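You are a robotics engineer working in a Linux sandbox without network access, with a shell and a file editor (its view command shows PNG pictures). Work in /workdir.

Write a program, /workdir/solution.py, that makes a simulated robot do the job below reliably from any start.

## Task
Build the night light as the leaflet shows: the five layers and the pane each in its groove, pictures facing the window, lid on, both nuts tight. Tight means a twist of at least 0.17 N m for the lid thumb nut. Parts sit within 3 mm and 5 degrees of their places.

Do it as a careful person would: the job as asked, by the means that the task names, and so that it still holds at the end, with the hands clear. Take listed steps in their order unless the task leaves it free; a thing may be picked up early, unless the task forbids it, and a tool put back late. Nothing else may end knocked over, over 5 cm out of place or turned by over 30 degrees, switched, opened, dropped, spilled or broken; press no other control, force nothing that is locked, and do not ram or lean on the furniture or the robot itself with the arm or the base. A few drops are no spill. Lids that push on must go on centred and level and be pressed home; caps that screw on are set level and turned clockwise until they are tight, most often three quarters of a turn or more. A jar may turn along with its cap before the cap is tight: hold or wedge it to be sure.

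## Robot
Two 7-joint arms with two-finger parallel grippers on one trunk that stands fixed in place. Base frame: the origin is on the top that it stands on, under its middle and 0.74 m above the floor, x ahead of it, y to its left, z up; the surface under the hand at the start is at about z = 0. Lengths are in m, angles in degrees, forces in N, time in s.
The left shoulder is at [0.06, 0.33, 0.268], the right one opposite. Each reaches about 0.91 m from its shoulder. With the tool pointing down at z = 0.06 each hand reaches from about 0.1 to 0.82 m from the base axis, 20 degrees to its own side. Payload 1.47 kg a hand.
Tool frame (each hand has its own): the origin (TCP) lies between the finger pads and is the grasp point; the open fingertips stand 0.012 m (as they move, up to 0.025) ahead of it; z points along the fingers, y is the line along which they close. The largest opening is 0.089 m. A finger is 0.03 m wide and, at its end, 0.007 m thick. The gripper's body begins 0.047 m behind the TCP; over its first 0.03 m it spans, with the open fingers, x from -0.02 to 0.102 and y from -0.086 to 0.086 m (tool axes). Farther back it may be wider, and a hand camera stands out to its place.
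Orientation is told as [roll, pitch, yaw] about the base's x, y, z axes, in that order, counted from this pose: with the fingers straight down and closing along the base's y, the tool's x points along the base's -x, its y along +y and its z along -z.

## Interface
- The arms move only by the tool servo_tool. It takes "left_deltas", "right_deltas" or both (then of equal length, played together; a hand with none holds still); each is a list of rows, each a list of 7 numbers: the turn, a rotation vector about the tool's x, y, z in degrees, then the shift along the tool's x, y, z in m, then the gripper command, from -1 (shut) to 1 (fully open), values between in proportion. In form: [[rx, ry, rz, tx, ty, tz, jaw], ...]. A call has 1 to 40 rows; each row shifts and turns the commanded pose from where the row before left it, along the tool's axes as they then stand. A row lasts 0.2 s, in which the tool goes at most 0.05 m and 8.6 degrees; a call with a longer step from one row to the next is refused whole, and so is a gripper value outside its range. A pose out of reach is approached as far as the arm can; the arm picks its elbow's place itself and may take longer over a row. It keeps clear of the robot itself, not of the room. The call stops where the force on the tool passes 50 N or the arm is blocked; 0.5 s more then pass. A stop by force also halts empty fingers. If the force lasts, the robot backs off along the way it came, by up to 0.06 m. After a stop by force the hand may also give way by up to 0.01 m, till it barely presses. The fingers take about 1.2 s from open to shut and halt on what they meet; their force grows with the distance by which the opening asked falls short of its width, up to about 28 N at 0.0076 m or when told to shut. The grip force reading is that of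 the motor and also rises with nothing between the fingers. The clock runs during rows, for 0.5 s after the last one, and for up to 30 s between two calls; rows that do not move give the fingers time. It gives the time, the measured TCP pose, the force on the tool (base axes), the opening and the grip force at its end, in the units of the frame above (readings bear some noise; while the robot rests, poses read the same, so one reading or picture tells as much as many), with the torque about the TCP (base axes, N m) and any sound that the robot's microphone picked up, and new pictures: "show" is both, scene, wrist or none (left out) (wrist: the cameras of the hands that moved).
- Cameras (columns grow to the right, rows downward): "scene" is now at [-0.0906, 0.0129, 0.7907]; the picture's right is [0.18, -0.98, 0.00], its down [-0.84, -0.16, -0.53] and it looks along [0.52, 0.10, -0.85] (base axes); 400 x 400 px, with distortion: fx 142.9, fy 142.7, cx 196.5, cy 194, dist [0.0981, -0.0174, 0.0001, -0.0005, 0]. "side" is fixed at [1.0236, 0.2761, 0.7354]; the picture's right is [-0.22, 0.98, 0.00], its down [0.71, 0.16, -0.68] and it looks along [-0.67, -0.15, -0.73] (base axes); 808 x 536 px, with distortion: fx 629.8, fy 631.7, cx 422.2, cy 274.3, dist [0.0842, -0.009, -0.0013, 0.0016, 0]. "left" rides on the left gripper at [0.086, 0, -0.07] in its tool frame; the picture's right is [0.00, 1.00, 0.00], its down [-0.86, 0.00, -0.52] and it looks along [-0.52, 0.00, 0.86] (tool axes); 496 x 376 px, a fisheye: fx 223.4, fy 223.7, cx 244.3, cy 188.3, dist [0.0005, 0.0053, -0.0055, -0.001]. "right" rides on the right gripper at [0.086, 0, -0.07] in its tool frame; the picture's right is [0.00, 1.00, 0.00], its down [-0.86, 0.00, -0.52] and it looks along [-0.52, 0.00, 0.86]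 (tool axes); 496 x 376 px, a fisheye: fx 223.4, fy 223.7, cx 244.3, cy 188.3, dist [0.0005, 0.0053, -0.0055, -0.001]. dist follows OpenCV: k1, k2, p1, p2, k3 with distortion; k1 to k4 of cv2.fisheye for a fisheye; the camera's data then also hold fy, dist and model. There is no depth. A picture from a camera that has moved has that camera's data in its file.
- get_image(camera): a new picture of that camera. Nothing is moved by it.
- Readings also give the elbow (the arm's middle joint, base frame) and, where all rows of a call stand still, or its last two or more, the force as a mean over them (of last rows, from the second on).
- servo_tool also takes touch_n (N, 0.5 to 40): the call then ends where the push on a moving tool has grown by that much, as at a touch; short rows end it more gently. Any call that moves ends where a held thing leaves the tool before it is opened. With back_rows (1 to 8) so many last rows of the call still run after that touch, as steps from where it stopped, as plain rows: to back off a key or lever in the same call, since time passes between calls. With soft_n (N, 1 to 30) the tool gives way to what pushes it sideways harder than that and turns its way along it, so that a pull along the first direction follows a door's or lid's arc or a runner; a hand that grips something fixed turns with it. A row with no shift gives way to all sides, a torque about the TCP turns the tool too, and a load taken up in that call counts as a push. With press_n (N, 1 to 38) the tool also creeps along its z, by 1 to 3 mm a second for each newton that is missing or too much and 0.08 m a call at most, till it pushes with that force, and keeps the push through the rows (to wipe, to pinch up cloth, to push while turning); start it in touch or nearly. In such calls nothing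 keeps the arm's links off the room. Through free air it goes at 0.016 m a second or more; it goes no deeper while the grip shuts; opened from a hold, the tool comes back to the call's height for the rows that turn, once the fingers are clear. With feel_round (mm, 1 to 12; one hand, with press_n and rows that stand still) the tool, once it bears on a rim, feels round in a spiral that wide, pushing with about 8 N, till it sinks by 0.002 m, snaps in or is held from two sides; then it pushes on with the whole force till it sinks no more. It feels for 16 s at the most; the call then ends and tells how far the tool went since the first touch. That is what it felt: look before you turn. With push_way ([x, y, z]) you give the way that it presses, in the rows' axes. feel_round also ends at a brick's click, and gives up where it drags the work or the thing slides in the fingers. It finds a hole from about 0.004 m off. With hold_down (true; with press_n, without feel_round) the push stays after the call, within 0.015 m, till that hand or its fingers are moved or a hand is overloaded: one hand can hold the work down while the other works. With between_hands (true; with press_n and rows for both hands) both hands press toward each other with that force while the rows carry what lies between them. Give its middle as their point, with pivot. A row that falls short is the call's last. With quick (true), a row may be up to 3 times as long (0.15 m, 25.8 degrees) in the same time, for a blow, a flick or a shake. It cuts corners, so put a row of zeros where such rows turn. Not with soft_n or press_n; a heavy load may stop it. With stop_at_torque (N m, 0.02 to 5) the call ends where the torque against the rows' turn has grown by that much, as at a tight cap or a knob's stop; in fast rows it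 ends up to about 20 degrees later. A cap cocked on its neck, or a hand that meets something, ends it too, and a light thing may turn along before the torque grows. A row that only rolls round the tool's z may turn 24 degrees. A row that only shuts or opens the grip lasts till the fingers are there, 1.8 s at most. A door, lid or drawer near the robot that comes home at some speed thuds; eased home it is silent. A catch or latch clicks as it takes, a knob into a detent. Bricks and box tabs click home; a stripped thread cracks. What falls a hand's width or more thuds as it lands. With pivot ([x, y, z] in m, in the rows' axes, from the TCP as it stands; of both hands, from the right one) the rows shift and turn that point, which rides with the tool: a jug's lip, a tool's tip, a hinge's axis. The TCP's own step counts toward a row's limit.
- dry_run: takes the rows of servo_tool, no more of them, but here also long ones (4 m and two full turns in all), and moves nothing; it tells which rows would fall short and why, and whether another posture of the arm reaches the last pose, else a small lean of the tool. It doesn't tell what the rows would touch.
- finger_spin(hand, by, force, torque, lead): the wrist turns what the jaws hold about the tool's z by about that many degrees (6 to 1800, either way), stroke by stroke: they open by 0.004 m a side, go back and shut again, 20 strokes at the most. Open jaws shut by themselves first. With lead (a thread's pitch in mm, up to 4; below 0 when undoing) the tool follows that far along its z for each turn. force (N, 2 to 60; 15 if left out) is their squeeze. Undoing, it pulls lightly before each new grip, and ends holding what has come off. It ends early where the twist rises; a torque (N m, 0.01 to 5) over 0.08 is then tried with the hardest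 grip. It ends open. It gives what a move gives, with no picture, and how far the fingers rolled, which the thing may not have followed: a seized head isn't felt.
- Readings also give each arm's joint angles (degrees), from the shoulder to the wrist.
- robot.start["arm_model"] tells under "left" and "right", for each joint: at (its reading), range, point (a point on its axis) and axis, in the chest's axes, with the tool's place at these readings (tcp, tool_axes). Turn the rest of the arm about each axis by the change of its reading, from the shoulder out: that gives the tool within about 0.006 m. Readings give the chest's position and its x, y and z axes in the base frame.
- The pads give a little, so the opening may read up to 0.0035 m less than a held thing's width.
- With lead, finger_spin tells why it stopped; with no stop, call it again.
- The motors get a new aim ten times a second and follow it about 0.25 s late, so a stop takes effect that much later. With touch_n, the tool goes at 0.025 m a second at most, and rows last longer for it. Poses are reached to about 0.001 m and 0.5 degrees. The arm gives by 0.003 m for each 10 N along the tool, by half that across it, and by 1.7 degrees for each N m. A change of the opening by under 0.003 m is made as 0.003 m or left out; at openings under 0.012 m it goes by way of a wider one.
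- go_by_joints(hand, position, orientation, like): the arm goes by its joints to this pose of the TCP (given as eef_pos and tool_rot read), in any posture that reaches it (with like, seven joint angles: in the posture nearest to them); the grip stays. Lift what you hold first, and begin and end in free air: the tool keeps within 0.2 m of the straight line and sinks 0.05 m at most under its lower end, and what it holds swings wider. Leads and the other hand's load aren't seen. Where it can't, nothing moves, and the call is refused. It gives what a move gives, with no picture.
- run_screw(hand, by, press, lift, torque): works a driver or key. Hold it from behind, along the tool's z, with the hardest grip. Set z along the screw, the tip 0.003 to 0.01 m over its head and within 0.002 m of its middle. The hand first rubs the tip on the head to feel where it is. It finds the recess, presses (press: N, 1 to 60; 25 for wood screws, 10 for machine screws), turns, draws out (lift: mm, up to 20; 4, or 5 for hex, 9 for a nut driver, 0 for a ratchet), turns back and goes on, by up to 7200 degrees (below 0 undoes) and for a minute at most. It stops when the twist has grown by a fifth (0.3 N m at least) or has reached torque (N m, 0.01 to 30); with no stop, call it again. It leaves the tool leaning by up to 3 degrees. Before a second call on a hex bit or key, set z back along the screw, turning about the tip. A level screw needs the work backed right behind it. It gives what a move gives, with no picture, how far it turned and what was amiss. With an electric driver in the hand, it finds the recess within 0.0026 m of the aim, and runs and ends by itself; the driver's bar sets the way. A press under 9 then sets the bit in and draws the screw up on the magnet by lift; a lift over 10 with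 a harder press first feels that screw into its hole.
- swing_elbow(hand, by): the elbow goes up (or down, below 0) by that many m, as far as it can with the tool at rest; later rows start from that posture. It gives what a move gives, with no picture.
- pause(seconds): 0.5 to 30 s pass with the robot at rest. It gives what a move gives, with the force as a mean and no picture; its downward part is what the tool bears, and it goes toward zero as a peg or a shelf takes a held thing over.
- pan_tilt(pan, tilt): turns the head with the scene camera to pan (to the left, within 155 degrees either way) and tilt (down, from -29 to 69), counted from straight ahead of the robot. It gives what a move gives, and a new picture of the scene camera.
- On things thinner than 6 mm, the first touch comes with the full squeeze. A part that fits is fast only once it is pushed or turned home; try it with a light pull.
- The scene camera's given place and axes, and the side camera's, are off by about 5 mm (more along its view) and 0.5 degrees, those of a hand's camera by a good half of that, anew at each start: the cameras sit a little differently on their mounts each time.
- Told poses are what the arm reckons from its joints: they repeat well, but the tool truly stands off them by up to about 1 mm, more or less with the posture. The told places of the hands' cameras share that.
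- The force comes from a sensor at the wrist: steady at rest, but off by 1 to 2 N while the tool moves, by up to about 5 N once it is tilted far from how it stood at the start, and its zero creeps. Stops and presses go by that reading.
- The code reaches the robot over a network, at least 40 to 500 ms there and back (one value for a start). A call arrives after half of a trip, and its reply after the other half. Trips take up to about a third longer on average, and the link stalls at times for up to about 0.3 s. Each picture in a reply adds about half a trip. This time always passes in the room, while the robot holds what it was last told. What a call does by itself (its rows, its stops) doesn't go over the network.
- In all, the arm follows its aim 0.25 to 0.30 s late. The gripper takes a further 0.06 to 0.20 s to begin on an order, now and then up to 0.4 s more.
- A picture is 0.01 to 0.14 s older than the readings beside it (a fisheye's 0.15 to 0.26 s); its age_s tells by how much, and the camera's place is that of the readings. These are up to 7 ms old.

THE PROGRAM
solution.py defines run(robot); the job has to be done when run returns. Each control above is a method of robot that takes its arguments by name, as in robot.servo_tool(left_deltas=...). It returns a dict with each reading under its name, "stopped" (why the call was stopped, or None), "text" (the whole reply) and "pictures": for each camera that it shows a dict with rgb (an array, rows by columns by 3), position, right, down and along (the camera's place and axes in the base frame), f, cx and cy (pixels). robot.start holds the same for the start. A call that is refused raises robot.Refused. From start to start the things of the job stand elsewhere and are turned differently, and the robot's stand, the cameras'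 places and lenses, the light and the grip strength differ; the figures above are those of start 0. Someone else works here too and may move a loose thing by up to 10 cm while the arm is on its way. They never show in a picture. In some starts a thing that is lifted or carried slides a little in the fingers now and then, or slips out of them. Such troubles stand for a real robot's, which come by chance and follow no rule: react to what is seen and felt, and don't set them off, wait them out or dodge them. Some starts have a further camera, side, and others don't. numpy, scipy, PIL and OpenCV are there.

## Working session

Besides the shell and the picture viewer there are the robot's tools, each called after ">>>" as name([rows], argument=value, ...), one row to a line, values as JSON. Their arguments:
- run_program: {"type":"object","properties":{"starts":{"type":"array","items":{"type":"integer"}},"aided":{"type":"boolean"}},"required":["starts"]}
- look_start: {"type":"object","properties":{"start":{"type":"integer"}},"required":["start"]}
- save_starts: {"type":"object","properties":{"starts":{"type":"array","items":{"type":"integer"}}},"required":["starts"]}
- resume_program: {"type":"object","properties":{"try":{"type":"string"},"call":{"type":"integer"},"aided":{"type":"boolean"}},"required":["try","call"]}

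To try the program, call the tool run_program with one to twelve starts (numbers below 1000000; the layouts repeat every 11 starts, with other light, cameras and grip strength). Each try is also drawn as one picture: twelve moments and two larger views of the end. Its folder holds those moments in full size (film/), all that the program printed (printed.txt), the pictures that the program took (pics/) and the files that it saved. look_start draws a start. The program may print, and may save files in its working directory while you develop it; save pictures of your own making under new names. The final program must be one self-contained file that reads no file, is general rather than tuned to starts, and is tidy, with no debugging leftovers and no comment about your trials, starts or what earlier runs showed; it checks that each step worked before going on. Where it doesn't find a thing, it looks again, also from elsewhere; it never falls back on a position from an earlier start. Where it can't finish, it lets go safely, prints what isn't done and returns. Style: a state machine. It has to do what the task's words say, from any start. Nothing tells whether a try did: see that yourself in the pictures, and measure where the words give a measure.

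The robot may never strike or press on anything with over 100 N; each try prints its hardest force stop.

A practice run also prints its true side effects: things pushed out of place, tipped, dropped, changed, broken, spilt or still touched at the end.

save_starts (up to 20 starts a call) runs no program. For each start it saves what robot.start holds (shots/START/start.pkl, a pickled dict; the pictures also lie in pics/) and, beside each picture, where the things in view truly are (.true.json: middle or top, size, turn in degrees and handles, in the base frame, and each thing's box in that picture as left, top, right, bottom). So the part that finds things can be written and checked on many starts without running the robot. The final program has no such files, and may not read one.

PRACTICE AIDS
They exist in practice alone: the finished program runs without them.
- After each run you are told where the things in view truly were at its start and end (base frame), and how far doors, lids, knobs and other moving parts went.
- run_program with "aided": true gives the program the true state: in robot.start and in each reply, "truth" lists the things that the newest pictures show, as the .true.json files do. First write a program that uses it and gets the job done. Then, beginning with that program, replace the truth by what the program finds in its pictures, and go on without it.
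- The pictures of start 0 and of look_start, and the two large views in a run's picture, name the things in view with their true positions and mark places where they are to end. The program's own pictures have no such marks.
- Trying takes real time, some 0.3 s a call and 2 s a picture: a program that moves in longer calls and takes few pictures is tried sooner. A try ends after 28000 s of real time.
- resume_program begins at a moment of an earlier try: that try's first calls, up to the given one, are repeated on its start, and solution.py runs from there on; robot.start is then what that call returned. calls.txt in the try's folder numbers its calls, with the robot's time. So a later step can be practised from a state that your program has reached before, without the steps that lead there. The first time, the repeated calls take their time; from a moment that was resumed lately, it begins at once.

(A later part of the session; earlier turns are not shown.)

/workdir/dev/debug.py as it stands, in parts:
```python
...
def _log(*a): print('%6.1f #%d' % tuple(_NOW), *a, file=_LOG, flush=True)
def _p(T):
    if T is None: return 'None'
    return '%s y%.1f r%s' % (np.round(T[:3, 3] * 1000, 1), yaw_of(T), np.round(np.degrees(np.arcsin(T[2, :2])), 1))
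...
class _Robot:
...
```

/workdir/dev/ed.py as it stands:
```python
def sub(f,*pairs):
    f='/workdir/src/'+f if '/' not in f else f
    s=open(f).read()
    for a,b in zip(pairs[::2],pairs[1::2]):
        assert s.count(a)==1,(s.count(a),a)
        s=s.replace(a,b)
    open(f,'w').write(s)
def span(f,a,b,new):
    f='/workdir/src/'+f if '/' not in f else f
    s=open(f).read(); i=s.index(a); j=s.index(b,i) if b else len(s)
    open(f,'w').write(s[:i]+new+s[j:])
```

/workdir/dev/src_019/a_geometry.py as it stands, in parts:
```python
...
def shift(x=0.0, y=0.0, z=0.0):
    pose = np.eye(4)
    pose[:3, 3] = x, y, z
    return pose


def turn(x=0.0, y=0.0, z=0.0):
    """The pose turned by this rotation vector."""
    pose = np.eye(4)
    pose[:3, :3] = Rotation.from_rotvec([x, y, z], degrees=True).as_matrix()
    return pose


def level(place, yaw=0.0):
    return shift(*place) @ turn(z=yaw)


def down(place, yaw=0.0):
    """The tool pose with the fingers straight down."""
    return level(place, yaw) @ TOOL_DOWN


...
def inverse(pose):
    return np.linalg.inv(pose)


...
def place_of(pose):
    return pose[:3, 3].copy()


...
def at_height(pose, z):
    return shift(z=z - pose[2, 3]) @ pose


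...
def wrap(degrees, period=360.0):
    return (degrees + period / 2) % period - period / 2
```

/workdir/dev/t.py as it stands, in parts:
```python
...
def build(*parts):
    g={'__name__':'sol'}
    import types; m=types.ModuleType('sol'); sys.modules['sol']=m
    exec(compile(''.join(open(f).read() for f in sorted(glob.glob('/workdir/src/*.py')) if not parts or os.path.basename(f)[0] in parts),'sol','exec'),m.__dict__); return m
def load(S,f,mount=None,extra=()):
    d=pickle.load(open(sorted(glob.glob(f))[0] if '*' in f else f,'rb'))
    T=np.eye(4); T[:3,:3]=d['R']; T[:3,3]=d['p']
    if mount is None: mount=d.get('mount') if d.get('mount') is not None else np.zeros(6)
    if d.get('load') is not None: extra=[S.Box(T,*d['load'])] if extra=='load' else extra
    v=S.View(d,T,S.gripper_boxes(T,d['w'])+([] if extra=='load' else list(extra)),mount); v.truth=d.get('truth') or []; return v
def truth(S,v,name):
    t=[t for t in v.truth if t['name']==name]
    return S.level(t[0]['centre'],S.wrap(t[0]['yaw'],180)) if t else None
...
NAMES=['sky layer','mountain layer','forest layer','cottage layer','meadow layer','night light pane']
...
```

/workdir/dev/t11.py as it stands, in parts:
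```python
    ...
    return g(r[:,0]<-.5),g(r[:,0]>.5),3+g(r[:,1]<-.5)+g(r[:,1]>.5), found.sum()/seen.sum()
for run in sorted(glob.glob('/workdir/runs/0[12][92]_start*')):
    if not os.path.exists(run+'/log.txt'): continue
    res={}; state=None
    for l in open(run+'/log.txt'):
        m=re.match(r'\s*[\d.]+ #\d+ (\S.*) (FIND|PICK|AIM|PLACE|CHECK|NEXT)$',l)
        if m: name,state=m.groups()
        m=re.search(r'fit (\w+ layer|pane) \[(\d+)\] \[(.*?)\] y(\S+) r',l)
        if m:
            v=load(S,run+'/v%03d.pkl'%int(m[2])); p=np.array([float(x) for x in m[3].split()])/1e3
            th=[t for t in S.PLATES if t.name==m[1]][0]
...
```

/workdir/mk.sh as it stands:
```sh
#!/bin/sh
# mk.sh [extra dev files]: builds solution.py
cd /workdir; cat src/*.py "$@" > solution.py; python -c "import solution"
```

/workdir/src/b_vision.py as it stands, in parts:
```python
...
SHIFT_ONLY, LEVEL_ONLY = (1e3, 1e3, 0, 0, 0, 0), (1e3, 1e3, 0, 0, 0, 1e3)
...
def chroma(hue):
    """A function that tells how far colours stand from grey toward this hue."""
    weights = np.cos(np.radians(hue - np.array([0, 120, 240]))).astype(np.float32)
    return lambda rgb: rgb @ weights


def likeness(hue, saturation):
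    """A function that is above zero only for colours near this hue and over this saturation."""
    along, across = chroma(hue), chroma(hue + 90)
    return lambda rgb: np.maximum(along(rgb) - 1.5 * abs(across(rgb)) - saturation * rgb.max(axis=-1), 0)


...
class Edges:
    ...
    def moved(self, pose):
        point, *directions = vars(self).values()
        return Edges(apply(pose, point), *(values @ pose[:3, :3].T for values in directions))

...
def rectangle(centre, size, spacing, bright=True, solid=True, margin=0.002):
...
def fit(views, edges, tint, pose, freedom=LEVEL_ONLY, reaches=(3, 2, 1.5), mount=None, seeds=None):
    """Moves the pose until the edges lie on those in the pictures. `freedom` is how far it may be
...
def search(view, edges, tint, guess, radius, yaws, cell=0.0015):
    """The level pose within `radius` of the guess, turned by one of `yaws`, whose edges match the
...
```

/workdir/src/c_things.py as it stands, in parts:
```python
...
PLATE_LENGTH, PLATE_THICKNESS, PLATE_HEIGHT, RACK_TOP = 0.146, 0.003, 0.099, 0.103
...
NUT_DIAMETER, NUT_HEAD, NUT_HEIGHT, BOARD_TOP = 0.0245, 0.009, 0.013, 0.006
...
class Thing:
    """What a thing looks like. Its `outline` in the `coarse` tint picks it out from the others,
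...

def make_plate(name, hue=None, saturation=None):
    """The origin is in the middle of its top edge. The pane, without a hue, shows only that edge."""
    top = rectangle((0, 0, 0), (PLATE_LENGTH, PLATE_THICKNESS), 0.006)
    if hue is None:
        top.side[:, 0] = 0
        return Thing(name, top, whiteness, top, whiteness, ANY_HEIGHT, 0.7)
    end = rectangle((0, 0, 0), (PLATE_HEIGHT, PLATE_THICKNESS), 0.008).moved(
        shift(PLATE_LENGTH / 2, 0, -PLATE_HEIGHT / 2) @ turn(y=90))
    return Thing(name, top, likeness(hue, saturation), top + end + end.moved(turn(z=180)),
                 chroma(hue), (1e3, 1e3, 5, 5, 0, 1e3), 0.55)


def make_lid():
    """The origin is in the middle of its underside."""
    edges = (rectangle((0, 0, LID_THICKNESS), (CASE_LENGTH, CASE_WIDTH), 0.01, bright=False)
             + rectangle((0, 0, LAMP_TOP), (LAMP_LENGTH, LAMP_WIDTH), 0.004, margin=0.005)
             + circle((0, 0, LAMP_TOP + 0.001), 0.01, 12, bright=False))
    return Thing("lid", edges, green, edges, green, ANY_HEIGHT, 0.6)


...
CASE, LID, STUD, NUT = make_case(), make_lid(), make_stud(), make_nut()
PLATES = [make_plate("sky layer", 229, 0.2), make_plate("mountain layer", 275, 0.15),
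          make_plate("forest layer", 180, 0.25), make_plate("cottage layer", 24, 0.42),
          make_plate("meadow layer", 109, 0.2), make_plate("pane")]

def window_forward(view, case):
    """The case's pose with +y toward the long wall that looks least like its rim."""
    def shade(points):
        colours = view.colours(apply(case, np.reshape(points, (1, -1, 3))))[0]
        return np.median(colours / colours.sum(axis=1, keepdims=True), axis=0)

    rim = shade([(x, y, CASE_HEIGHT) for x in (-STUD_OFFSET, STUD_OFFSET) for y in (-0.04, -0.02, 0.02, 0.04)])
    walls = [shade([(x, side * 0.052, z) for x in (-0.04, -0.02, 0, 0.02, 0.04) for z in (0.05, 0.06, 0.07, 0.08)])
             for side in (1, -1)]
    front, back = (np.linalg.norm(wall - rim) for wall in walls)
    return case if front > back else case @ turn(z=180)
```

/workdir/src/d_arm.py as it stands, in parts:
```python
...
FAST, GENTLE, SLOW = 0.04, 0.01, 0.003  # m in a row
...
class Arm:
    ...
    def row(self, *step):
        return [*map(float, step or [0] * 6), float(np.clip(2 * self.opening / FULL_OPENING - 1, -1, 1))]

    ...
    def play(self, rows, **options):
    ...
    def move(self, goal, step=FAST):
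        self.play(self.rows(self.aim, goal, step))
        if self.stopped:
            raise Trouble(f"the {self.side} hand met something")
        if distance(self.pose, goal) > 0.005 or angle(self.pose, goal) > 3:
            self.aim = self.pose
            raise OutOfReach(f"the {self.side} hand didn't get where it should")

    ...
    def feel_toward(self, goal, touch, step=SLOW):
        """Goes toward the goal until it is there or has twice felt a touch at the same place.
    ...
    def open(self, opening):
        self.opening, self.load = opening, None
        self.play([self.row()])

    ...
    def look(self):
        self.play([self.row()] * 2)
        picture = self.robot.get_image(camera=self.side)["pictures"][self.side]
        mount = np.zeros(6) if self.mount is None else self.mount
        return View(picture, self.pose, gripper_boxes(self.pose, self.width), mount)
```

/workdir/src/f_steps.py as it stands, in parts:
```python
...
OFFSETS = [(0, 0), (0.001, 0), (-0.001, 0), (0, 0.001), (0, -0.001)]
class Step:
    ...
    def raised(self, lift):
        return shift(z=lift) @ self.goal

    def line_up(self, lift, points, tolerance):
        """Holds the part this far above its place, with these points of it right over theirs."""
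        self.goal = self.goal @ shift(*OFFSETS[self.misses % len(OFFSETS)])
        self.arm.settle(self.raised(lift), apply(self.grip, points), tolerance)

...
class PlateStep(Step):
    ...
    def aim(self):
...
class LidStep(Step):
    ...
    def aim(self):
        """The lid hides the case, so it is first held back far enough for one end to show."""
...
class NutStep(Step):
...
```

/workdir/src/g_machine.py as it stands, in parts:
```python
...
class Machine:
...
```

```bash
cd /workdir/dev && python - <<'E'
from ed import *
span('c_things.py','def make_plate','def make_lid','''def make_plate(name, coarse, fine, size):
    """The origin is in the middle of its top edge. `size` is how large its coloured part looks."""
    length, thickness, depth = size
    top = rectangle((0, 0, 0), (length, thickness), 0.006)
    tips = top[np.repeat(np.flatnonzero(top.rise[:, 0]), 4)]  # these tell it from other lines
    end = rectangle((0, 0, 0), (depth, thickness), 0.008).moved(shift(length / 2, 0, -depth / 2) @ turn(y=90))
    return Thing(name, top, coarse, top + tips + end + end.moved(turn(z=180)), fine, LEVEL_ONLY, 0.7)


def make_layer(name, hue, saturation):
    return make_plate(name + " layer", likeness(hue, saturation), chroma(hue), (0.147, 0.0034, PLATE_HEIGHT))


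''')
span('c_things.py','PLATES = [','\n\ndef window','''PLATES = [make_layer("sky", 229, 0.2), make_layer("mountain", 275, 0.15), make_layer("forest", 180, 0.25),
          make_layer("cottage", 24, 0.42), make_layer("meadow", 109, 0.2),
          make_plate("pane", whiteness, whiteness, (0.145, 0.0037, 0.01))]
''')
E
cat > t12.py <<'E'
from t import *
import re
S=build('a','b','c')
D={}
for run in sorted(glob.glob('/workdir/runs/0[12][92]_start*')):
    if not os.path.exists(run+'/log.txt'): continue
    state=None; print(run[14:]); done=set()
    for l in open(run+'/log.txt'):
        m=re.match(r'\s*[\d.]+ #\d+ (\S.*) (FIND|PICK|AIM|PLACE|CHECK|NEXT)$',l)
        if m: name,state=m.groups()
        m=re.search(r'felt True \[(.*?)\] y(\S+)',l)
        if m and state=='PICK': tcp=S.down(np.array([float(x) for x in m[1].split()])/1e3,float(m[2]))
        m=re.search(r'fit (\w+ layer|pane) \[(\d+)\] \[(.*?)\] y(\S+) r',l)
        if m and name not in done:
            v=load(S,run+'/v%03d.pkl'%int(m[2])); p=np.array([float(x) for x in m[3].split()])/1e3
            k=[t.name for t in S.PLATES].index(m[1]); th=S.PLATES[k]; y=S.wrap(float(m[4]),180)
            if state=='FIND':
                if v.tool[2,3]>0.2 or abs(v.tool[1,3]-p[1])>0.01 or p[0]<0.6: continue
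                p[2]=0.103; r=S.search(v,th.outline,th.coarse,S.level(p,y),0.12,np.arange(-30,31,2.))
                P,s1=S.fit([v],th.edges,th.fine,r,th.freedom,(5,3,2,1.5)); t=truth(S,v,NAMES[k])
            elif state=='AIM':
                x,_,z=S.place_of(S.inverse(tcp)@P); g=S.shift(x,0,z)@S.turn(x=180)
                Q,s2=S.fit([v],th.edges,th.fine,v.tool@g,(3,1,0,.5,0,.5),(6,3,2,1.5)); q=S.inverse(v.tool)@Q
                print('  %-6s rack %s sup %.2f | grasp x %.2f hand dx %.2f y %.2f sup %.2f'%(name[:6],(P[:2,3]-t[:2,3])*1e3,s1,x*1e3,(q[0,3]-x)*1e3,q[1,3]*1e3,s2)); done.add(name)
                D.setdefault(k,[]).append((q[0,3]-x)*1e3)
for k in D: print(k,np.array(D[k]))
E
python t12.py
```

```text
019_start1
  sky la rack [-0.21  0.06] sup 1.00 | grasp x 0.99 hand dx 0.27 y -0.51 sup 0.93
  mounta rack [ 0.07 -0.39] sup 1.00 | grasp x -0.35 hand dx -0.11 y -0.16 sup 1.00
  forest rack [-0.4   0.28] sup 1.00 | grasp x 1.32 hand dx 0.03 y -0.14 sup 1.00
  cottag rack [ 0.36 -0.14] sup 1.00 | grasp x 0.26 hand dx -0.14 y -0.17 sup 1.00
  meadow rack [ 0.1  -0.09] sup 1.00 | grasp x 0.68 hand dx 0.25 y 0.10 sup 1.00
019_start2
  sky la rack [0.27 0.57] sup 1.00 | grasp x 0.17 hand dx -0.33 y -0.33 sup 1.00
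  mounta rack [0.27 0.31] sup 1.00 | grasp x 0.67 hand dx 0.06 y -0.09 sup 1.00
  forest rack [0.09 0.73] sup 1.00 | grasp x -0.11 hand dx -0.49 y -0.00 sup 1.00
  cottag rack [0.39 0.63] sup 1.00 | grasp x 0.49 hand dx -0.88 y 0.05 sup 1.00
  meadow rack [0.07 0.68] sup 1.00 | grasp x 0.87 hand dx -0.33 y 0.03 sup 1.00
  pane   rack [0.24 0.38] sup 1.00 | grasp x -0.16 hand dx -0.42 y 0.20 sup 1.00
019_start3
  sky la rack [-0.45  0.83] sup 1.00 | grasp x 0.74 hand dx 0.36 y 0.32 sup 1.00
  mounta rack [0.31 0.56] sup 1.00 | grasp x -0.40 hand dx -0.55 y 0.04 sup 1.00
  forest rack [-0.16  0.48] sup 1.00 | grasp x -0.17 hand dx 0.56 y 0.17 sup 1.00
  cottag rack [0.29 0.79] sup 1.00 | grasp x 0.28 hand dx -0.49 y 0.13 sup 1.00
  meadow rack [0.07 0.68] sup 1.00 | grasp x 0.65 hand dx -0.37 y 0.08 sup 1.00
  pane   rack [-0.43  1.13] sup 1.00 | grasp x 0.16 hand dx -0.49 y -0.17 sup 1.00
019_start9
  sky la rack [-0.55 -0.06] sup 1.00 | grasp x -0.35 hand dx 0.51 y 0.23 sup 1.00
  mounta rack [-0.32 -0.09] sup 1.00 | grasp x -0.12 hand dx 0.56 y 0.28 sup 1.00
  forest rack [-0.31 -0.17] sup 1.00 | grasp x -0.11 hand dx 0.14 y 0.33 sup 1.00
022_start1
  sky la rack [-0.07  0.  ] sup 1.00 | grasp x -2.28 hand dx -0.43 y 0.03 sup 1.00
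  mounta rack [-0.23 -0.36] sup 1.00 | grasp x -0.24 hand dx 0.21 y -0.27 sup 1.00
  forest rack [-0.54 -0.06] sup 1.00 | grasp x 0.16 hand dx 0.10 y 0.00 sup 1.00
  cottag rack [ 0.34 -0.32] sup 1.00 | grasp x -0.37 hand dx -0.56 y -0.18 sup 1.00
  meadow rack [ 0.16 -0.36] sup 1.00 | grasp x -0.05 hand dx 0.21 y -0.10 sup 1.00
  pane   rack [-0.46  0.26] sup 1.00 | grasp x 0.15 hand dx 0.66 y 0.08 sup 1.00
022_start2
  sky la rack [0.34 0.88] sup 1.00 | grasp x 0.05 hand dx -0.49 y -0.65 sup 1.00
  mounta rack [0.47 0.78] sup 1.00 | grasp x -0.23 hand dx -0.15 y -0.30 sup 1.00
  forest rack [0.18 0.82] sup 1.00 | grasp x -0.42 hand dx -0.14 y -0.31 sup 1.00
  cottag rack [0.29 0.84] sup 1.00 | grasp x -0.01 hand dx 0.39 y -0.71 sup 1.00
  meadow rack [0.18 0.62] sup 1.00 | grasp x -0.32 hand dx 0.07 y -0.28 sup 1.00
  pane   rack [0.27 0.52] sup 1.00 | grasp x 0.38 hand dx -0.37 y -0.10 sup 1.00
022_start4
  sky la rack [-0.53 -0.3 ] sup 1.00 | grasp x -0.93 hand dx -0.17 y -0.00 sup 1.00
  mounta rack [-0.75 -0.26] sup 1.00 | grasp x 0.15 hand dx -0.30 y 0.40 sup 1.00
  forest rack [-0.51 -1.98] sup 1.00 | grasp x -0.60 hand dx -0.29 y 0.28 sup 0.96
  cottag rack [-0.58 -0.32] sup 1.00 | grasp x -0.18 hand dx -0.59 y 0.12 sup 0.98
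  meadow rack [-0.61  0.07] sup 1.00 | grasp x 0.10 hand dx -0.59 y 0.26 sup 1.00
  pane   rack [-0.79 -0.98] sup 1.00 | grasp x 0.51 hand dx -0.45 y 0.35 sup 1.00
022_start5
  sky la rack [0.04 0.45] sup 1.00 | grasp x -0.05 hand dx -0.06 y 0.17 sup 1.00
  mounta rack [0.04 0.51] sup 1.00 | grasp x 0.04 hand dx -0.34 y -0.00 sup 1.00
  forest rack [-0.11  0.6 ] sup 1.00 | grasp x -0.81 hand dx -0.05 y 0.18 sup 1.00
  cottag rack [-0.16  0.39] sup 1.00 | grasp x -0.66 hand dx -0.70 y 0.10 sup 1.00
  meadow rack [-0.33  0.56] sup 1.00 | grasp x -0.33 hand dx -0.38 y -0.15 sup 1.00
  pane   rack [-0.04 -0.29] sup 1.00 | grasp x 0.46 hand dx 0.02 y -0.06 sup 1.00
022_start6
  sky la rack [-0.35  1.78] sup 1.00 | grasp x 0.15 hand dx -0.32 y -0.07 sup 1.00
  mounta rack [0.06 1.43] sup 1.00 | grasp x -0.04 hand dx -0.32 y 0.31 sup 1.00
  forest rack [-0.62  1.8 ] sup 1.00 | grasp x -0.32 hand dx -0.45 y -0.32 sup 1.00
  cottag rack [0.04 1.65] sup 1.00 | grasp x -0.26 hand dx -0.42 y 0.22 sup 0.96
  meadow rack [-0.2   1.88] sup 1.00 | grasp x 0.10 hand dx -1.22 y 0.11 sup 0.96
  pane   rack [0.16 1.62] sup 1.00 | grasp x 0.06 hand dx -0.37 y 0.12 sup 1.00
022_start7
  sky la rack [-0.14  0.43] sup 1.00 | grasp x -8.94 hand dx -0.98 y 0.47 sup 1.00
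  mounta rack [-0.23  0.61] sup 1.00 | grasp x -0.23 hand dx -0.23 y 0.37 sup 1.00
  forest rack [-0.67  0.31] sup 1.00 | grasp x -0.07 hand dx 0.05 y 0.54 sup 0.98
  cottag rack [-0.29  0.51] sup 1.00 | grasp x -0.39 hand dx -0.62 y 0.60 sup 1.00
  meadow rack [-0.47 -0.43] sup 1.00 | grasp x -0.38 hand dx -0.45 y 0.55 sup 1.00
  pane   rack [-0.64  0.  ] sup 1.00 | grasp x 0.46 hand dx 2.15 y 0.31 sup 0.88
0 [ 0.27 -0.33  0.36  0.51 -0.43 -0.49 -0.17 -0.06 -0.32 -0.98]
1 [-0.11  0.06 -0.55  0.56  0.21 -0.15 -0.3  -0.34 -0.32 -0.23]
2 [ 0.03 -0.49  0.56  0.14  0.1  -0.14 -0.29 -0.05 -0.45  0.05]
3 [-0.14 -0.88 -0.49 -0.56  0.39 -0.59 -0.7  -0.42 -0.62]
4 [ 0.25 -0.33 -0.37  0.21  0.07 -0.59 -0.38 -1.22 -0.45]
5 [-0.42 -0.49  0.66 -0.37 -0.45  0.02 -0.37  2.15]
```

```bash
cd /workdir && L(){ awk "/$2/{f=1} f{print; if(++n>=$3) exit}" runs/$1/log.txt | cut -c1-${4:-190}; echo =======; }; L 022_start2 "first nut PICK" 120 150
```

```text
 375.1 #303 first nut PICK
 378.6 #307   look 54 right [226.4 200.8  66.9] y-0.0 r[-0.1 -0.1]
 378.6 #307     fit nut [53, 54] [226.4 201.3  19.8] y-0.0 r[0. 0.] sup 0.98 
 380.1 #308     settled [ 0.2 -0.2] [226.6 201.1  48.1] y-0.0 r[-0.1 -0.1]
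 381.3 #309     felt True [226.3 201.2  32.7] y-0.0 r[-0.1 -0.1] goal z 33.3
 382.8 #310     jaws 0.0 0.0245 T [ 0.03 -0.01  0.  ]
 382.8 #310     grip [ 0.08  0.   12.91] [0. 0. 0.]
 384.2 #311       TRUTH nut (0.227, 0.201, 0.053) 0
 387.0 #312 first nut AIM
 394.0 #315   look 55 right [452.4 126.3 185.5] y164.5 r[-0.1  0. ]
 394.0 #315     fit lid [55] [456.5 124.5 111.4] y-15.5 r[0. 0.] sup 0.96 
 394.0 #315     fit stud [55] [534.8 102.1 132. ] y-15.5 r[0. 0.] sup 1.00 
 394.0 #315     fit ? [55] [452.5 126.3 172.2] y164.5 r[0.1 0. ] sup 0.81 
 402.5 #321     settled [-0.   0.1] [534.6 102.3 163.4] y164.8 r[0.2 0.2]
 402.5 #321 first nut PLACE
 404.9 #322     stop [0.5345, 0.1019, 0.1506] [0.2, 0.2, 164.8] F [-0.4, -0.3, 0.4] [0.02, -0.07, 0.0] w 0.0245 J7 56.9 stopped in row 9 (right hand):
 404.9 #322       TRUTH lamp lid (0.457, 0.124, 0.126) -16.0 0
 404.9 #322       TRUTH nut (0.535, 0.102, 0.13) 0
 406.1 #323     stop [0.5345, 0.1018, 0.1505] [0.0, 0.1, 164.3] F [-0.2, -0.3, 0.5] [0.04, -0.08, 0.02] w 0.0245 J7 57.2 stopped in row 3 (right hand)
 406.1 #323     felt False [534.5 101.8 150.5] y164.3 r[ 0.1 -0. ] goal z 146.3
 407.3 #324     jaws 0.034 0.034 T [ 0.05 -0.06  0.  ]
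 407.3 #324 first nut RUN_DOWN
 408.1 #325     felt True [534.6 103.1 150.8] y164.4 r[0.1 0. ] goal z 150.5
 470.8 #326     stop [0.535, 0.1017, 0.1474] [-0.1, -0.3, 164.2] F [-0.5, -0.4, 0.4] [0.07, -0.08, -0.01] w 0.0364 J7 58.8 fingers rolled: 900.0 | str
 470.8 #326       yaws [('case', 164.0), (' nut', 54.0)]
 470.8 #326       TRUTH night light case (0.457, 0.124, 0.066) 164.0 0
 470.8 #326       TRUTH lamp lid (0.457, 0.125, 0.126) -16.0 0
 470.8 #326       TRUTH nut (0.535, 0.102, 0.128) 0
 518.2 #327     stop [0.5358, 0.1012, 0.1454] [-0.2, -0.1, -142.9] F [-0.5, -0.4, 0.4] [0.07, -0.08, -0.01] w 0.0353 J7 9.6 fingers rolled: 534.0 | st
 518.2 #327       yaws [('case', 164.0), (' nut', -121.0)]
 518.2 #327       TRUTH night light case (0.457, 0.123, 0.066) 164.0 0
 518.2 #327       TRUTH lamp lid (0.457, 0.124, 0.126) -16.0 0
 518.2 #327       TRUTH nut (0.535, 0.101, 0.127) 0
 518.2 #327 first nut TIGHTEN
 530.6 #328     stop [0.5358, 0.1011, 0.1453] [-0.1, -0.1, -151.6] F [-0.5, -0.5, 0.2] [0.08, -0.08, -0.01] w 0.0353 J7 17.8 fingers rolled: 1.0 | str
 530.6 #328       yaws [('case', 164.0), (' nut', -129.0)]
 530.6 #328 first nut CHECK
 531.6 #329     jaws 0.04 0.04 T [ 0.08 -0.08  0.  ]
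 535.4 #333   look 56 right [452.6 125.6 184.7] y164.6 r[0.2 0.1]
 535.4 #333     fit lid [56] [457.2 123.8 111.3] y-16.1 r[0. 0.] sup 0.96 
 536.9 #334     fit nut [56] [535.  100.4 133. ] y-16.1 r[0. 0.] sup 0.67 
 537.9 #336   look 57 right [509.9 109.4 185.2] y164.6 r[0.2 0.1]
 537.9 #336     fit nut [56, 57] [535.3 100.4 133.9] y-16.1 r[0. 0.] sup 0.69 
 537.9 #336 first nut NEXT
 537.9 #336 second nut FIND
 539.2 #337     jaws 0.05 0.05 T [ 0.07 -0.09 -0.01]
 539.2 #337     fit nut [53] [226.4 201.1  19. ] y-0.0 r[0. 0.] sup 1.00 
 546.5 #342   look 58 right [312.8 201.  179.5] y-0.1 r[-0.1  0.1]
 546.5 #342     fit nut [58] [152.9 216.1  19. ] y-0.0 r[0. 0.] sup 0.00 
 546.5 #342     fit nut [1] [226.9 201.3  19. ] y-0.0 r[0. 0.] sup 0.75 
 548.8 #347   look 59 right [312.8 201.1 179.5] y-0.1 r[-0.1  0.1]
 548.8 #347     fit nut [59] [148.4 214.4  19. ] y-0.0 r[0. 0.] sup 0.17 
 553.0 #351   look 60 right [419.8 149.8 339.2] y-90.0 r[0.2 0. ]
 553.0 #351     fit nut [60] [148.6 217.   19. ] y-0.0 r[0. 0.] sup 0.73 
 557.3 #356   look 61 right [234.3 216.9 179.9] y-0.1 r[0.2 0.1]
 557.3 #356     fit nut [61] [148.2 216.7  19. ] y-0.0 r[0. 0.] sup 0.92 
 557.3 #357 second nut PICK
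 561.2 #361   look 62 right [148.3 216.9  67.5] y-0.1 r[0.2 0.1]
 561.2 #361     fit nut [61, 62] [148.2 216.9  19.6] y-0.0 r[0. 0.] sup 0.96 
 562.7 #362     settled [-0.1 -0.1] [148.1 216.8  48.2] y-0.1 r[0.2 0.1]
 564.1 #363     felt True [147.7 217.1  32.8] y-0.1 r[0.2 0.1] goal z 33.1
 565.7 #364     jaws 0.0 0.0245 T [ 0.09 -0.1   0.  ]
 565.7 #364     grip [-0.45  0.   13.38] [0. 0. 0.]
 567.1 #365       TRUTH nut (0.148, 0.217, 0.052) 0
 570.4 #366 second nut AIM
 575.0 #369   look 63 right [461.1 123.3 184.3] y-16.0 r[-0.  -0.1]
 575.0 #369     fit lid [63] [457.5 124.2 111.4] y-16.1 r[0. 0.] sup 0.91 
 575.0 #369     fit stud [63] [379.3 145.8 132. ] y-16.1 r[0. 0.] sup 0.94 
 575.0 #369     fit ? [63] [461.5 123.2 171.2] y-16.0 r[ 0.  -0.1] sup 0.69 
 581.9 #374     settled [0.2 0.3] [379.  146.2 163.2] y-16.0 r[-0.1  0.1]
 581.9 #374 second nut PLACE
 583.5 #375     stop [0.3791, 0.1466, 0.1579] [0.1, -0.1, -16.0] F [-0.7, -1.1, 0.4] [0.07, -0.07, 0.01] w 0.0245 J7 -95.2 stopped in row 5 (right han
 583.5 #375       TRUTH nut (0.38, 0.146, 0.137) 0
 584.7 #376     stop [0.379, 0.1464, 0.1577] [0.1, -0.1, -16.0] F [-0.7, -0.9, 0.4] [0.08, -0.08, 0.01] w 0.0245 J7 -95.2 stopped in row 3 (right hand
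 584.7 #376     felt False [379.  146.4 157.7] y-16.0 r[-0.1  0.1] goal z 146.1
 585.9 #377 TROUBLE it didn't go into its place -> AIM
 585.9 #377 second nut AIM
 588.5 #380   look 64 right [461.4 122.8 184.7] y-16.0 r[-0.1  0.1]
 588.5 #380     fit lid [64] [457.6 124.3 111.5] y-16.1 r[0. 0.] sup 0.91 
 588.5 #380     fit stud [64] [379.5 146.  132. ] y-16.1 r[0. 0.] sup 1.00 
 588.5 #380     fit ? [64] [461.9 122.7 171.9] y-16.0 r[0.1 0.1] sup 0.56 
 593.8 #384     settled [-0.   0.1] [378.1 146.5 162.6] y-16.1 r[0. 0.]
 593.8 #384 second nut PLACE
 595.3 #385     stop [0.3782, 0.1464, 0.1574] [0.0, 0.0, -16.1] F [-0.4, -1.1, 0.4] [0.07, -0.08, 0.0] w 0.0245 J7 -95.1 stopped in row 5 (right hand)
 595.3 #385       TRUTH nut (0.379, 0.146, 0.137) 0
 596.5 #386     stop [0.3782, 0.1463, 0.1573] [0.0, 0.0, -16.1] F [-0.4, -0.9, 0.5] [0.09, -0.09, -0.01] w 0.0245 J7 -95.1 stopped in row 3 (right han
 596.5 #386     felt False [378.2 146.3 157.3] y-16.1 r[0. 0.] goal z 145.8
 597.7 #387 TROUBLE it didn't go into its place -> AIM
 597.7 #387 second nut AIM
 600.3 #390   look 65 right [462.2 123.4 185.7] y-16.1 r[0. 0.]
 600.3 #390     fit lid [65] [457.3 124.2 111.5] y-16.2 r[0. 0.] sup 0.94 
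 600.3 #390     fit stud [65] [379.2 145.8 132. ] y-16.2 r[0. 0.] sup 1.00 
 600.3 #390     fit ? [65] [462.6 123.3 172.5] y-16.1 r[ 0. -0.] sup 0.88 
 605.6 #394     settled [-0.1  0.1] [379.6 145.7 163.5] y-16.1 r[0.  0.1]
 605.6 #394 second nut PLACE
 607.2 #395     stop [0.3794, 0.146, 0.1575] [0.1, 0.0, -16.1] F [-1.2, -0.8, 0.1] [0.07, -0.08, -0.01] w 0.0245 J7 -95.2 stopped in row 5 (right hand
 608.4 #396     stop [0.3794, 0.1459, 0.1575] [0.1, 0.0, -16.1] F [-1.0, -0.9, 0.2] [0.08, -0.07, 0.0] w 0.0245 J7 -95.2 stopped in row 3 (right hand)
 608.4 #396     felt False [379.4 145.9 157.5] y-16.1 r[0.  0.1] goal z 146.2
 609.6 #397 TROUBLE it didn't go into its place -> PUT_BACK
 609.6 #397 second nut PUT_BACK
 616.6 #400       TRUTH nut (0.149, 0.216, 0.043) 0
 618.0 #401       TRUTH nut (0.149, 0.215, 0.033) 0
 619.6 #402       TRUTH nut (0.149, 0.217, 0.033) 0
 619.6 #402     settled [ 0. -0.] [148.2 216.9  53.5] y-0.0 r[0.2 0.1]
 621.6 #403       TRUTH nut (0.149, 0.217, 0.013) 0
 621.6 #403     felt True [148.6 216.8  33.1] y-0.0 r[0.2 0. ] goal z 33.1
 622.8 #404     jaws 0.0445 0.0445 T [ 0.07 -0.06  0.  ]
 622.8 #404 second nut FIND
 624.0 #405     jaws 0.05 0.0504 T [ 0.08 -0.07 -0.01]
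 627.5 #411   look 66 right [234.1 217.  179.8] y-0.1 r[-0.1 -0.1]
 627.5 #411     fit nut [66] [149.5 216.9  19.6] y-0.0 r[0. 0.] sup 1.00 
 627.5 #412 second nut PICK
 631.2 #416   look 67 right [149.5 216.5  67.7] y-0.1 r[-0.1 -0.1]
 631.2 #416     fit nut [66, 67] [149.5 217.1  19.1] y-0.0 r[0. 0.] sup 1.00 
 632.9 #417     settled [ 0.1 -0.2] [149.6 216.9  47.6] y-0.1 r[-0.1 -0.1]
 634.1 #418     felt True [150.1 216.9  32.8] y-0.1 r[-0.1 -0.1] goal z 32.6
 635.5 #419     jaws 0.0 0.0239 T [ 0.06 -0.09  0.  ]
 635.5 #419     grip [ 0.61  0.   13.77] [0. 0. 0.]
 637.1 #420       TRUTH nut (0.149, 0.216, 0.052) 0
 640.3 #421 second nut AIM
=======
```

```bash
cd /workdir && grep -E "fit case \[[0-9]+, " runs/022_start2/log.txt | cut -c1-200; cat > dev/e16.py <<'E'

def run(robot):
    r = _Robot(robot); m = Machine(r); b = m.bench; b.lid_on = True
    arm = b.arm = b.arms['right']; arm.mount = np.array(MOUNT); arm.opening = 0; arm.load = NutStep.LOAD
    b.case = level((0.4575, 0.1242, 0), -16.1); s = m.steps[-1]; s.grip = shift(-0.00045, 0, 0.0134) @ turn(y=180)
    for k, (off, how) in enumerate([((0, 0), 'firm'), ((0, 0), 'soft'), ((0.001, 0), 'firm'), ((0.001, 0), 'soft'), ((0, 0.0007), 'firm'), ((0, 0.0007), 'soft'), ((0, -0.002), 'soft'), ((0, -0.002), 'firm')]):
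        OFFSETS[0] = off; _log('=====', off, how)
        s.aim()
        if k < 2:
            arm.look(); arm.move(shift(z=0.012) @ arm.aim); arm.look(); s.line_up(0.013, [(0, 0, -NUT_HEIGHT)], 0.0003)
        arm.feel_toward(s.raised(-0.004), 3, 0.002)
        if how == 'firm': arm.feel_toward(s.raised(-0.004), 8, 0.002)
        else:
            for i in range(2):
                arm.play([arm.row()] * 8, press_n=6, soft_n=1); arm.aim = arm.pose
                _log('  pressed', _p(arm.pose), r.reply['right_force'])
        arm.move(at_height(arm.pose, 0.18), SLOW)
E
echo "MOUNT=[$(grep -E "fit case \[[0-9]+, " runs/022_start2/log.txt | tail -1 | sed 's/.*\[ *//; s/\]//; s/  */,/g')]" >> dev/e16.py; tail -1 dev/e16.py; ./mk.sh dev/debug.py dev/e16.py
```

```text
  30.8 #35     fit case [2, 3, 4, 5, 6, 7, 8] [457.  124.3   0. ] y-15.5 r[0. 0.] sup 0.83 [-3.17  0.27 -2.23 -0.05  0.17 -0.01]
 322.5 #266     fit case [41, 42, 43, 44, 45, 46, 47] [456.8 123.9   0. ] y-15.5 r[0. 0.] sup 0.83 [ 1.53 -0.07  0.86 -0.17  0.06 -0.4 ]
MOUNT=[1.53,-0.07,0.86,-0.17,0.06,-0.4,]
```

>>> resume_program(try="022_start2", call=374, aided=true)

```text
start 2: the program crashed; ended at 634 s after 43 calls; force stops 0; side effects: light nut1 is still touched; picture: runs/023_start2/film.png
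truly, at the start (base frame, m): night light case middle [0.456, 0.124, 0.066], turned 165.0 degrees; sky layer middle [0.67, 0.134, 0.054], turned 180.0 degrees; mountain layer middle [0.67, 0.02, 0.054], turned -180.0 degrees; forest layer middle [0.67, 0.21, 0.054], turned 180.0 degrees; cottage layer middle [0.67, 0.058, 0.054], turned 180.0 degrees; meadow layer middle [0.67, 0.172, 0.054], turned 180.0 degrees; night light pane middle [0.67, 0.096, 0.054], turned 180.0 degrees; lamp lid middle [0.166, 0.101, 0.03], turned 169.0 degrees; lid thumb nut middle [0.226, 0.201, 0.013], turned 79.0 degrees; lid thumb nut middle [0.148, 0.217, 0.013], turned 79.0 degrees; night light leaflet middle [0.355, -0.159, 0.133], turned 167.0 degrees; lamp lid board middle [0.175, 0.145, 0.008], turned 169.0 degrees
truly, at the end (base frame, m): night light case middle [0.523, 0.107, 0.082], turned 166.0 degrees; sky layer middle [0.513, 0.07, 0.078], turned 166.0 degrees; mountain layer middle [0.517, 0.084, 0.077], turned 166.0 degrees; forest layer middle [0.52, 0.099, 0.078], turned 166.0 degrees; cottage layer middle [0.523, 0.114, 0.078], turned 166.0 degrees; meadow layer middle [0.527, 0.128, 0.077], turned 166.0 degrees; night light pane middle [0.532, 0.143, 0.077], turned 166.0 degrees; lamp lid middle [0.536, 0.104, 0.14], turned -14.0 degrees; lid thumb nut middle [0.613, 0.085, 0.123], turned -127.0 degrees; lid thumb nut middle [0.46, 0.122, 0.163], turned 52.0 degrees; layer rack middle [0.693, 0.11, 0.008], turned 178.0 degrees; night light leaflet middle [0.355, -0.159, 0.133], turned 167.0 degrees; lamp lid board middle [0.175, 0.145, 0.008], turned 169.0 degrees
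Traceback (most recent call last):
  File "solution.py", line 1263, in run
    s.aim()
    ~~~~~^^
  File "solution.py", line 1086, in aim
    view = self.look_at_stud()
  File "solution.py", line 1080, in look_at_stud
    if self.bench.sight_case(view):
       ~~~~~~~~~~~~~~~~~~~~~^^^^^^
  File "solution.py", line 735, in sight_case
    raise CaseLost("the case isn't where it was")
<run_path>.CaseLost: the case isn't where it was
```

```bash
cd /workdir && grep -E "=====|felt|pressed|settled|fit stud|look|TRUTH nut|TRUTH night light case" runs/023_start2/log.txt | cut -c1-140
```

```text
   0.0 #0       TRUTH night light case (0.457, 0.123, 0.066) 164.0 0
   0.0 #0       TRUTH nut (0.535, 0.101, 0.127) 0
   0.0 #0 ===== (0, 0) firm
 585.3 #4   look 1 right [461.5 122.  185.1] y-16.0 r[-0.1  0.1]
 585.3 #4     fit stud [1] [379.6 145.7 132. ] y-16.1 r[0. 0.] sup 1.00 
 590.8 #8     settled [-0.2 -0.2] [378.9 145.7 163.2] y-16.1 r[-0.2  0. ]
 591.8 #10   look 2 right [378.9 145.7 163.2] y-16.1 r[-0.2  0. ]
 593.7 #13   look 3 right [379.1 146.  174.8] y-16.1 r[-0.2  0. ]
 595.3 #14     settled [-0.1 -0.1] [379.  145.8 163.2] y-16.1 r[-0.2  0. ]
 596.9 #15       TRUTH nut (0.38, 0.146, 0.136) 0
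 598.6 #16       TRUTH nut (0.379, 0.146, 0.13) 0
 599.6 #17     felt False [378.4 146.  150.9] y-16.1 r[-0.1  0. ] goal z 146.0
 602.5 #19     felt False [378.6 146.1 150.8] y-15.5 r[ 0.3 -0.2] goal z 146.0
 605.1 #20       TRUTH nut (0.534, 0.101, 0.127) 0
 605.1 #20 ===== (0, 0) soft
 607.7 #23   look 4 right [462.5 121.5 184.8] y-16.4 r[-0.1  0.1]
 607.7 #23     fit stud [4] [378.7 145.7 132. ] y-16.1 r[0. 0.] sup 0.88 
 616.4 #29     settled [0.2 0.1] [378.7 146.  162.8] y-16.4 r[ 0.3 -0.2]
 617.4 #31   look 5 right [378.7 146.  162.8] y-16.4 r[ 0.3 -0.2]
 619.3 #34   look 6 right [377.9 145.9 174.7] y-16.4 r[ 0.2 -0.1]
 620.8 #35     settled [-0.2 -0.1] [378.  145.7 163. ] y-16.5 r[-0.2  0.2]
 623.1 #36       TRUTH night light case (0.456, 0.123, 0.066) 164.0 0
 623.1 #36       TRUTH nut (0.378, 0.146, 0.13) 0
 624.2 #37     felt False [378.  145.6 150. ] y-16.1 r[0.  0.1] goal z 145.9
 626.6 #38   pressed [378.1 145.6 150. ] y-16.1 r[0.2 0.1] [-0.5, -0.5, 6.1]
 628.8 #39   pressed [378.1 145.6 150. ] y-16.1 r[0.2 0.1] [-0.3, -0.5, 6.1]
 631.4 #40       TRUTH night light case (0.444, 0.127, 0.079) 165.0 10
 631.4 #40       TRUTH nut (0.531, 0.103, 0.124) 10
 631.4 #40 ===== (0.001, 0) firm
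 633.0 #41       TRUTH night light case (0.523, 0.107, 0.082) 166.0 13
 633.0 #41       TRUTH nut (0.612, 0.085, 0.123) 13
 634.1 #42       TRUTH nut (0.613, 0.085, 0.123) 13
 634.1 #43   look 7 right [459.5 122.1 182.2] y-16.1 r[ 0.2 -0.3]
```

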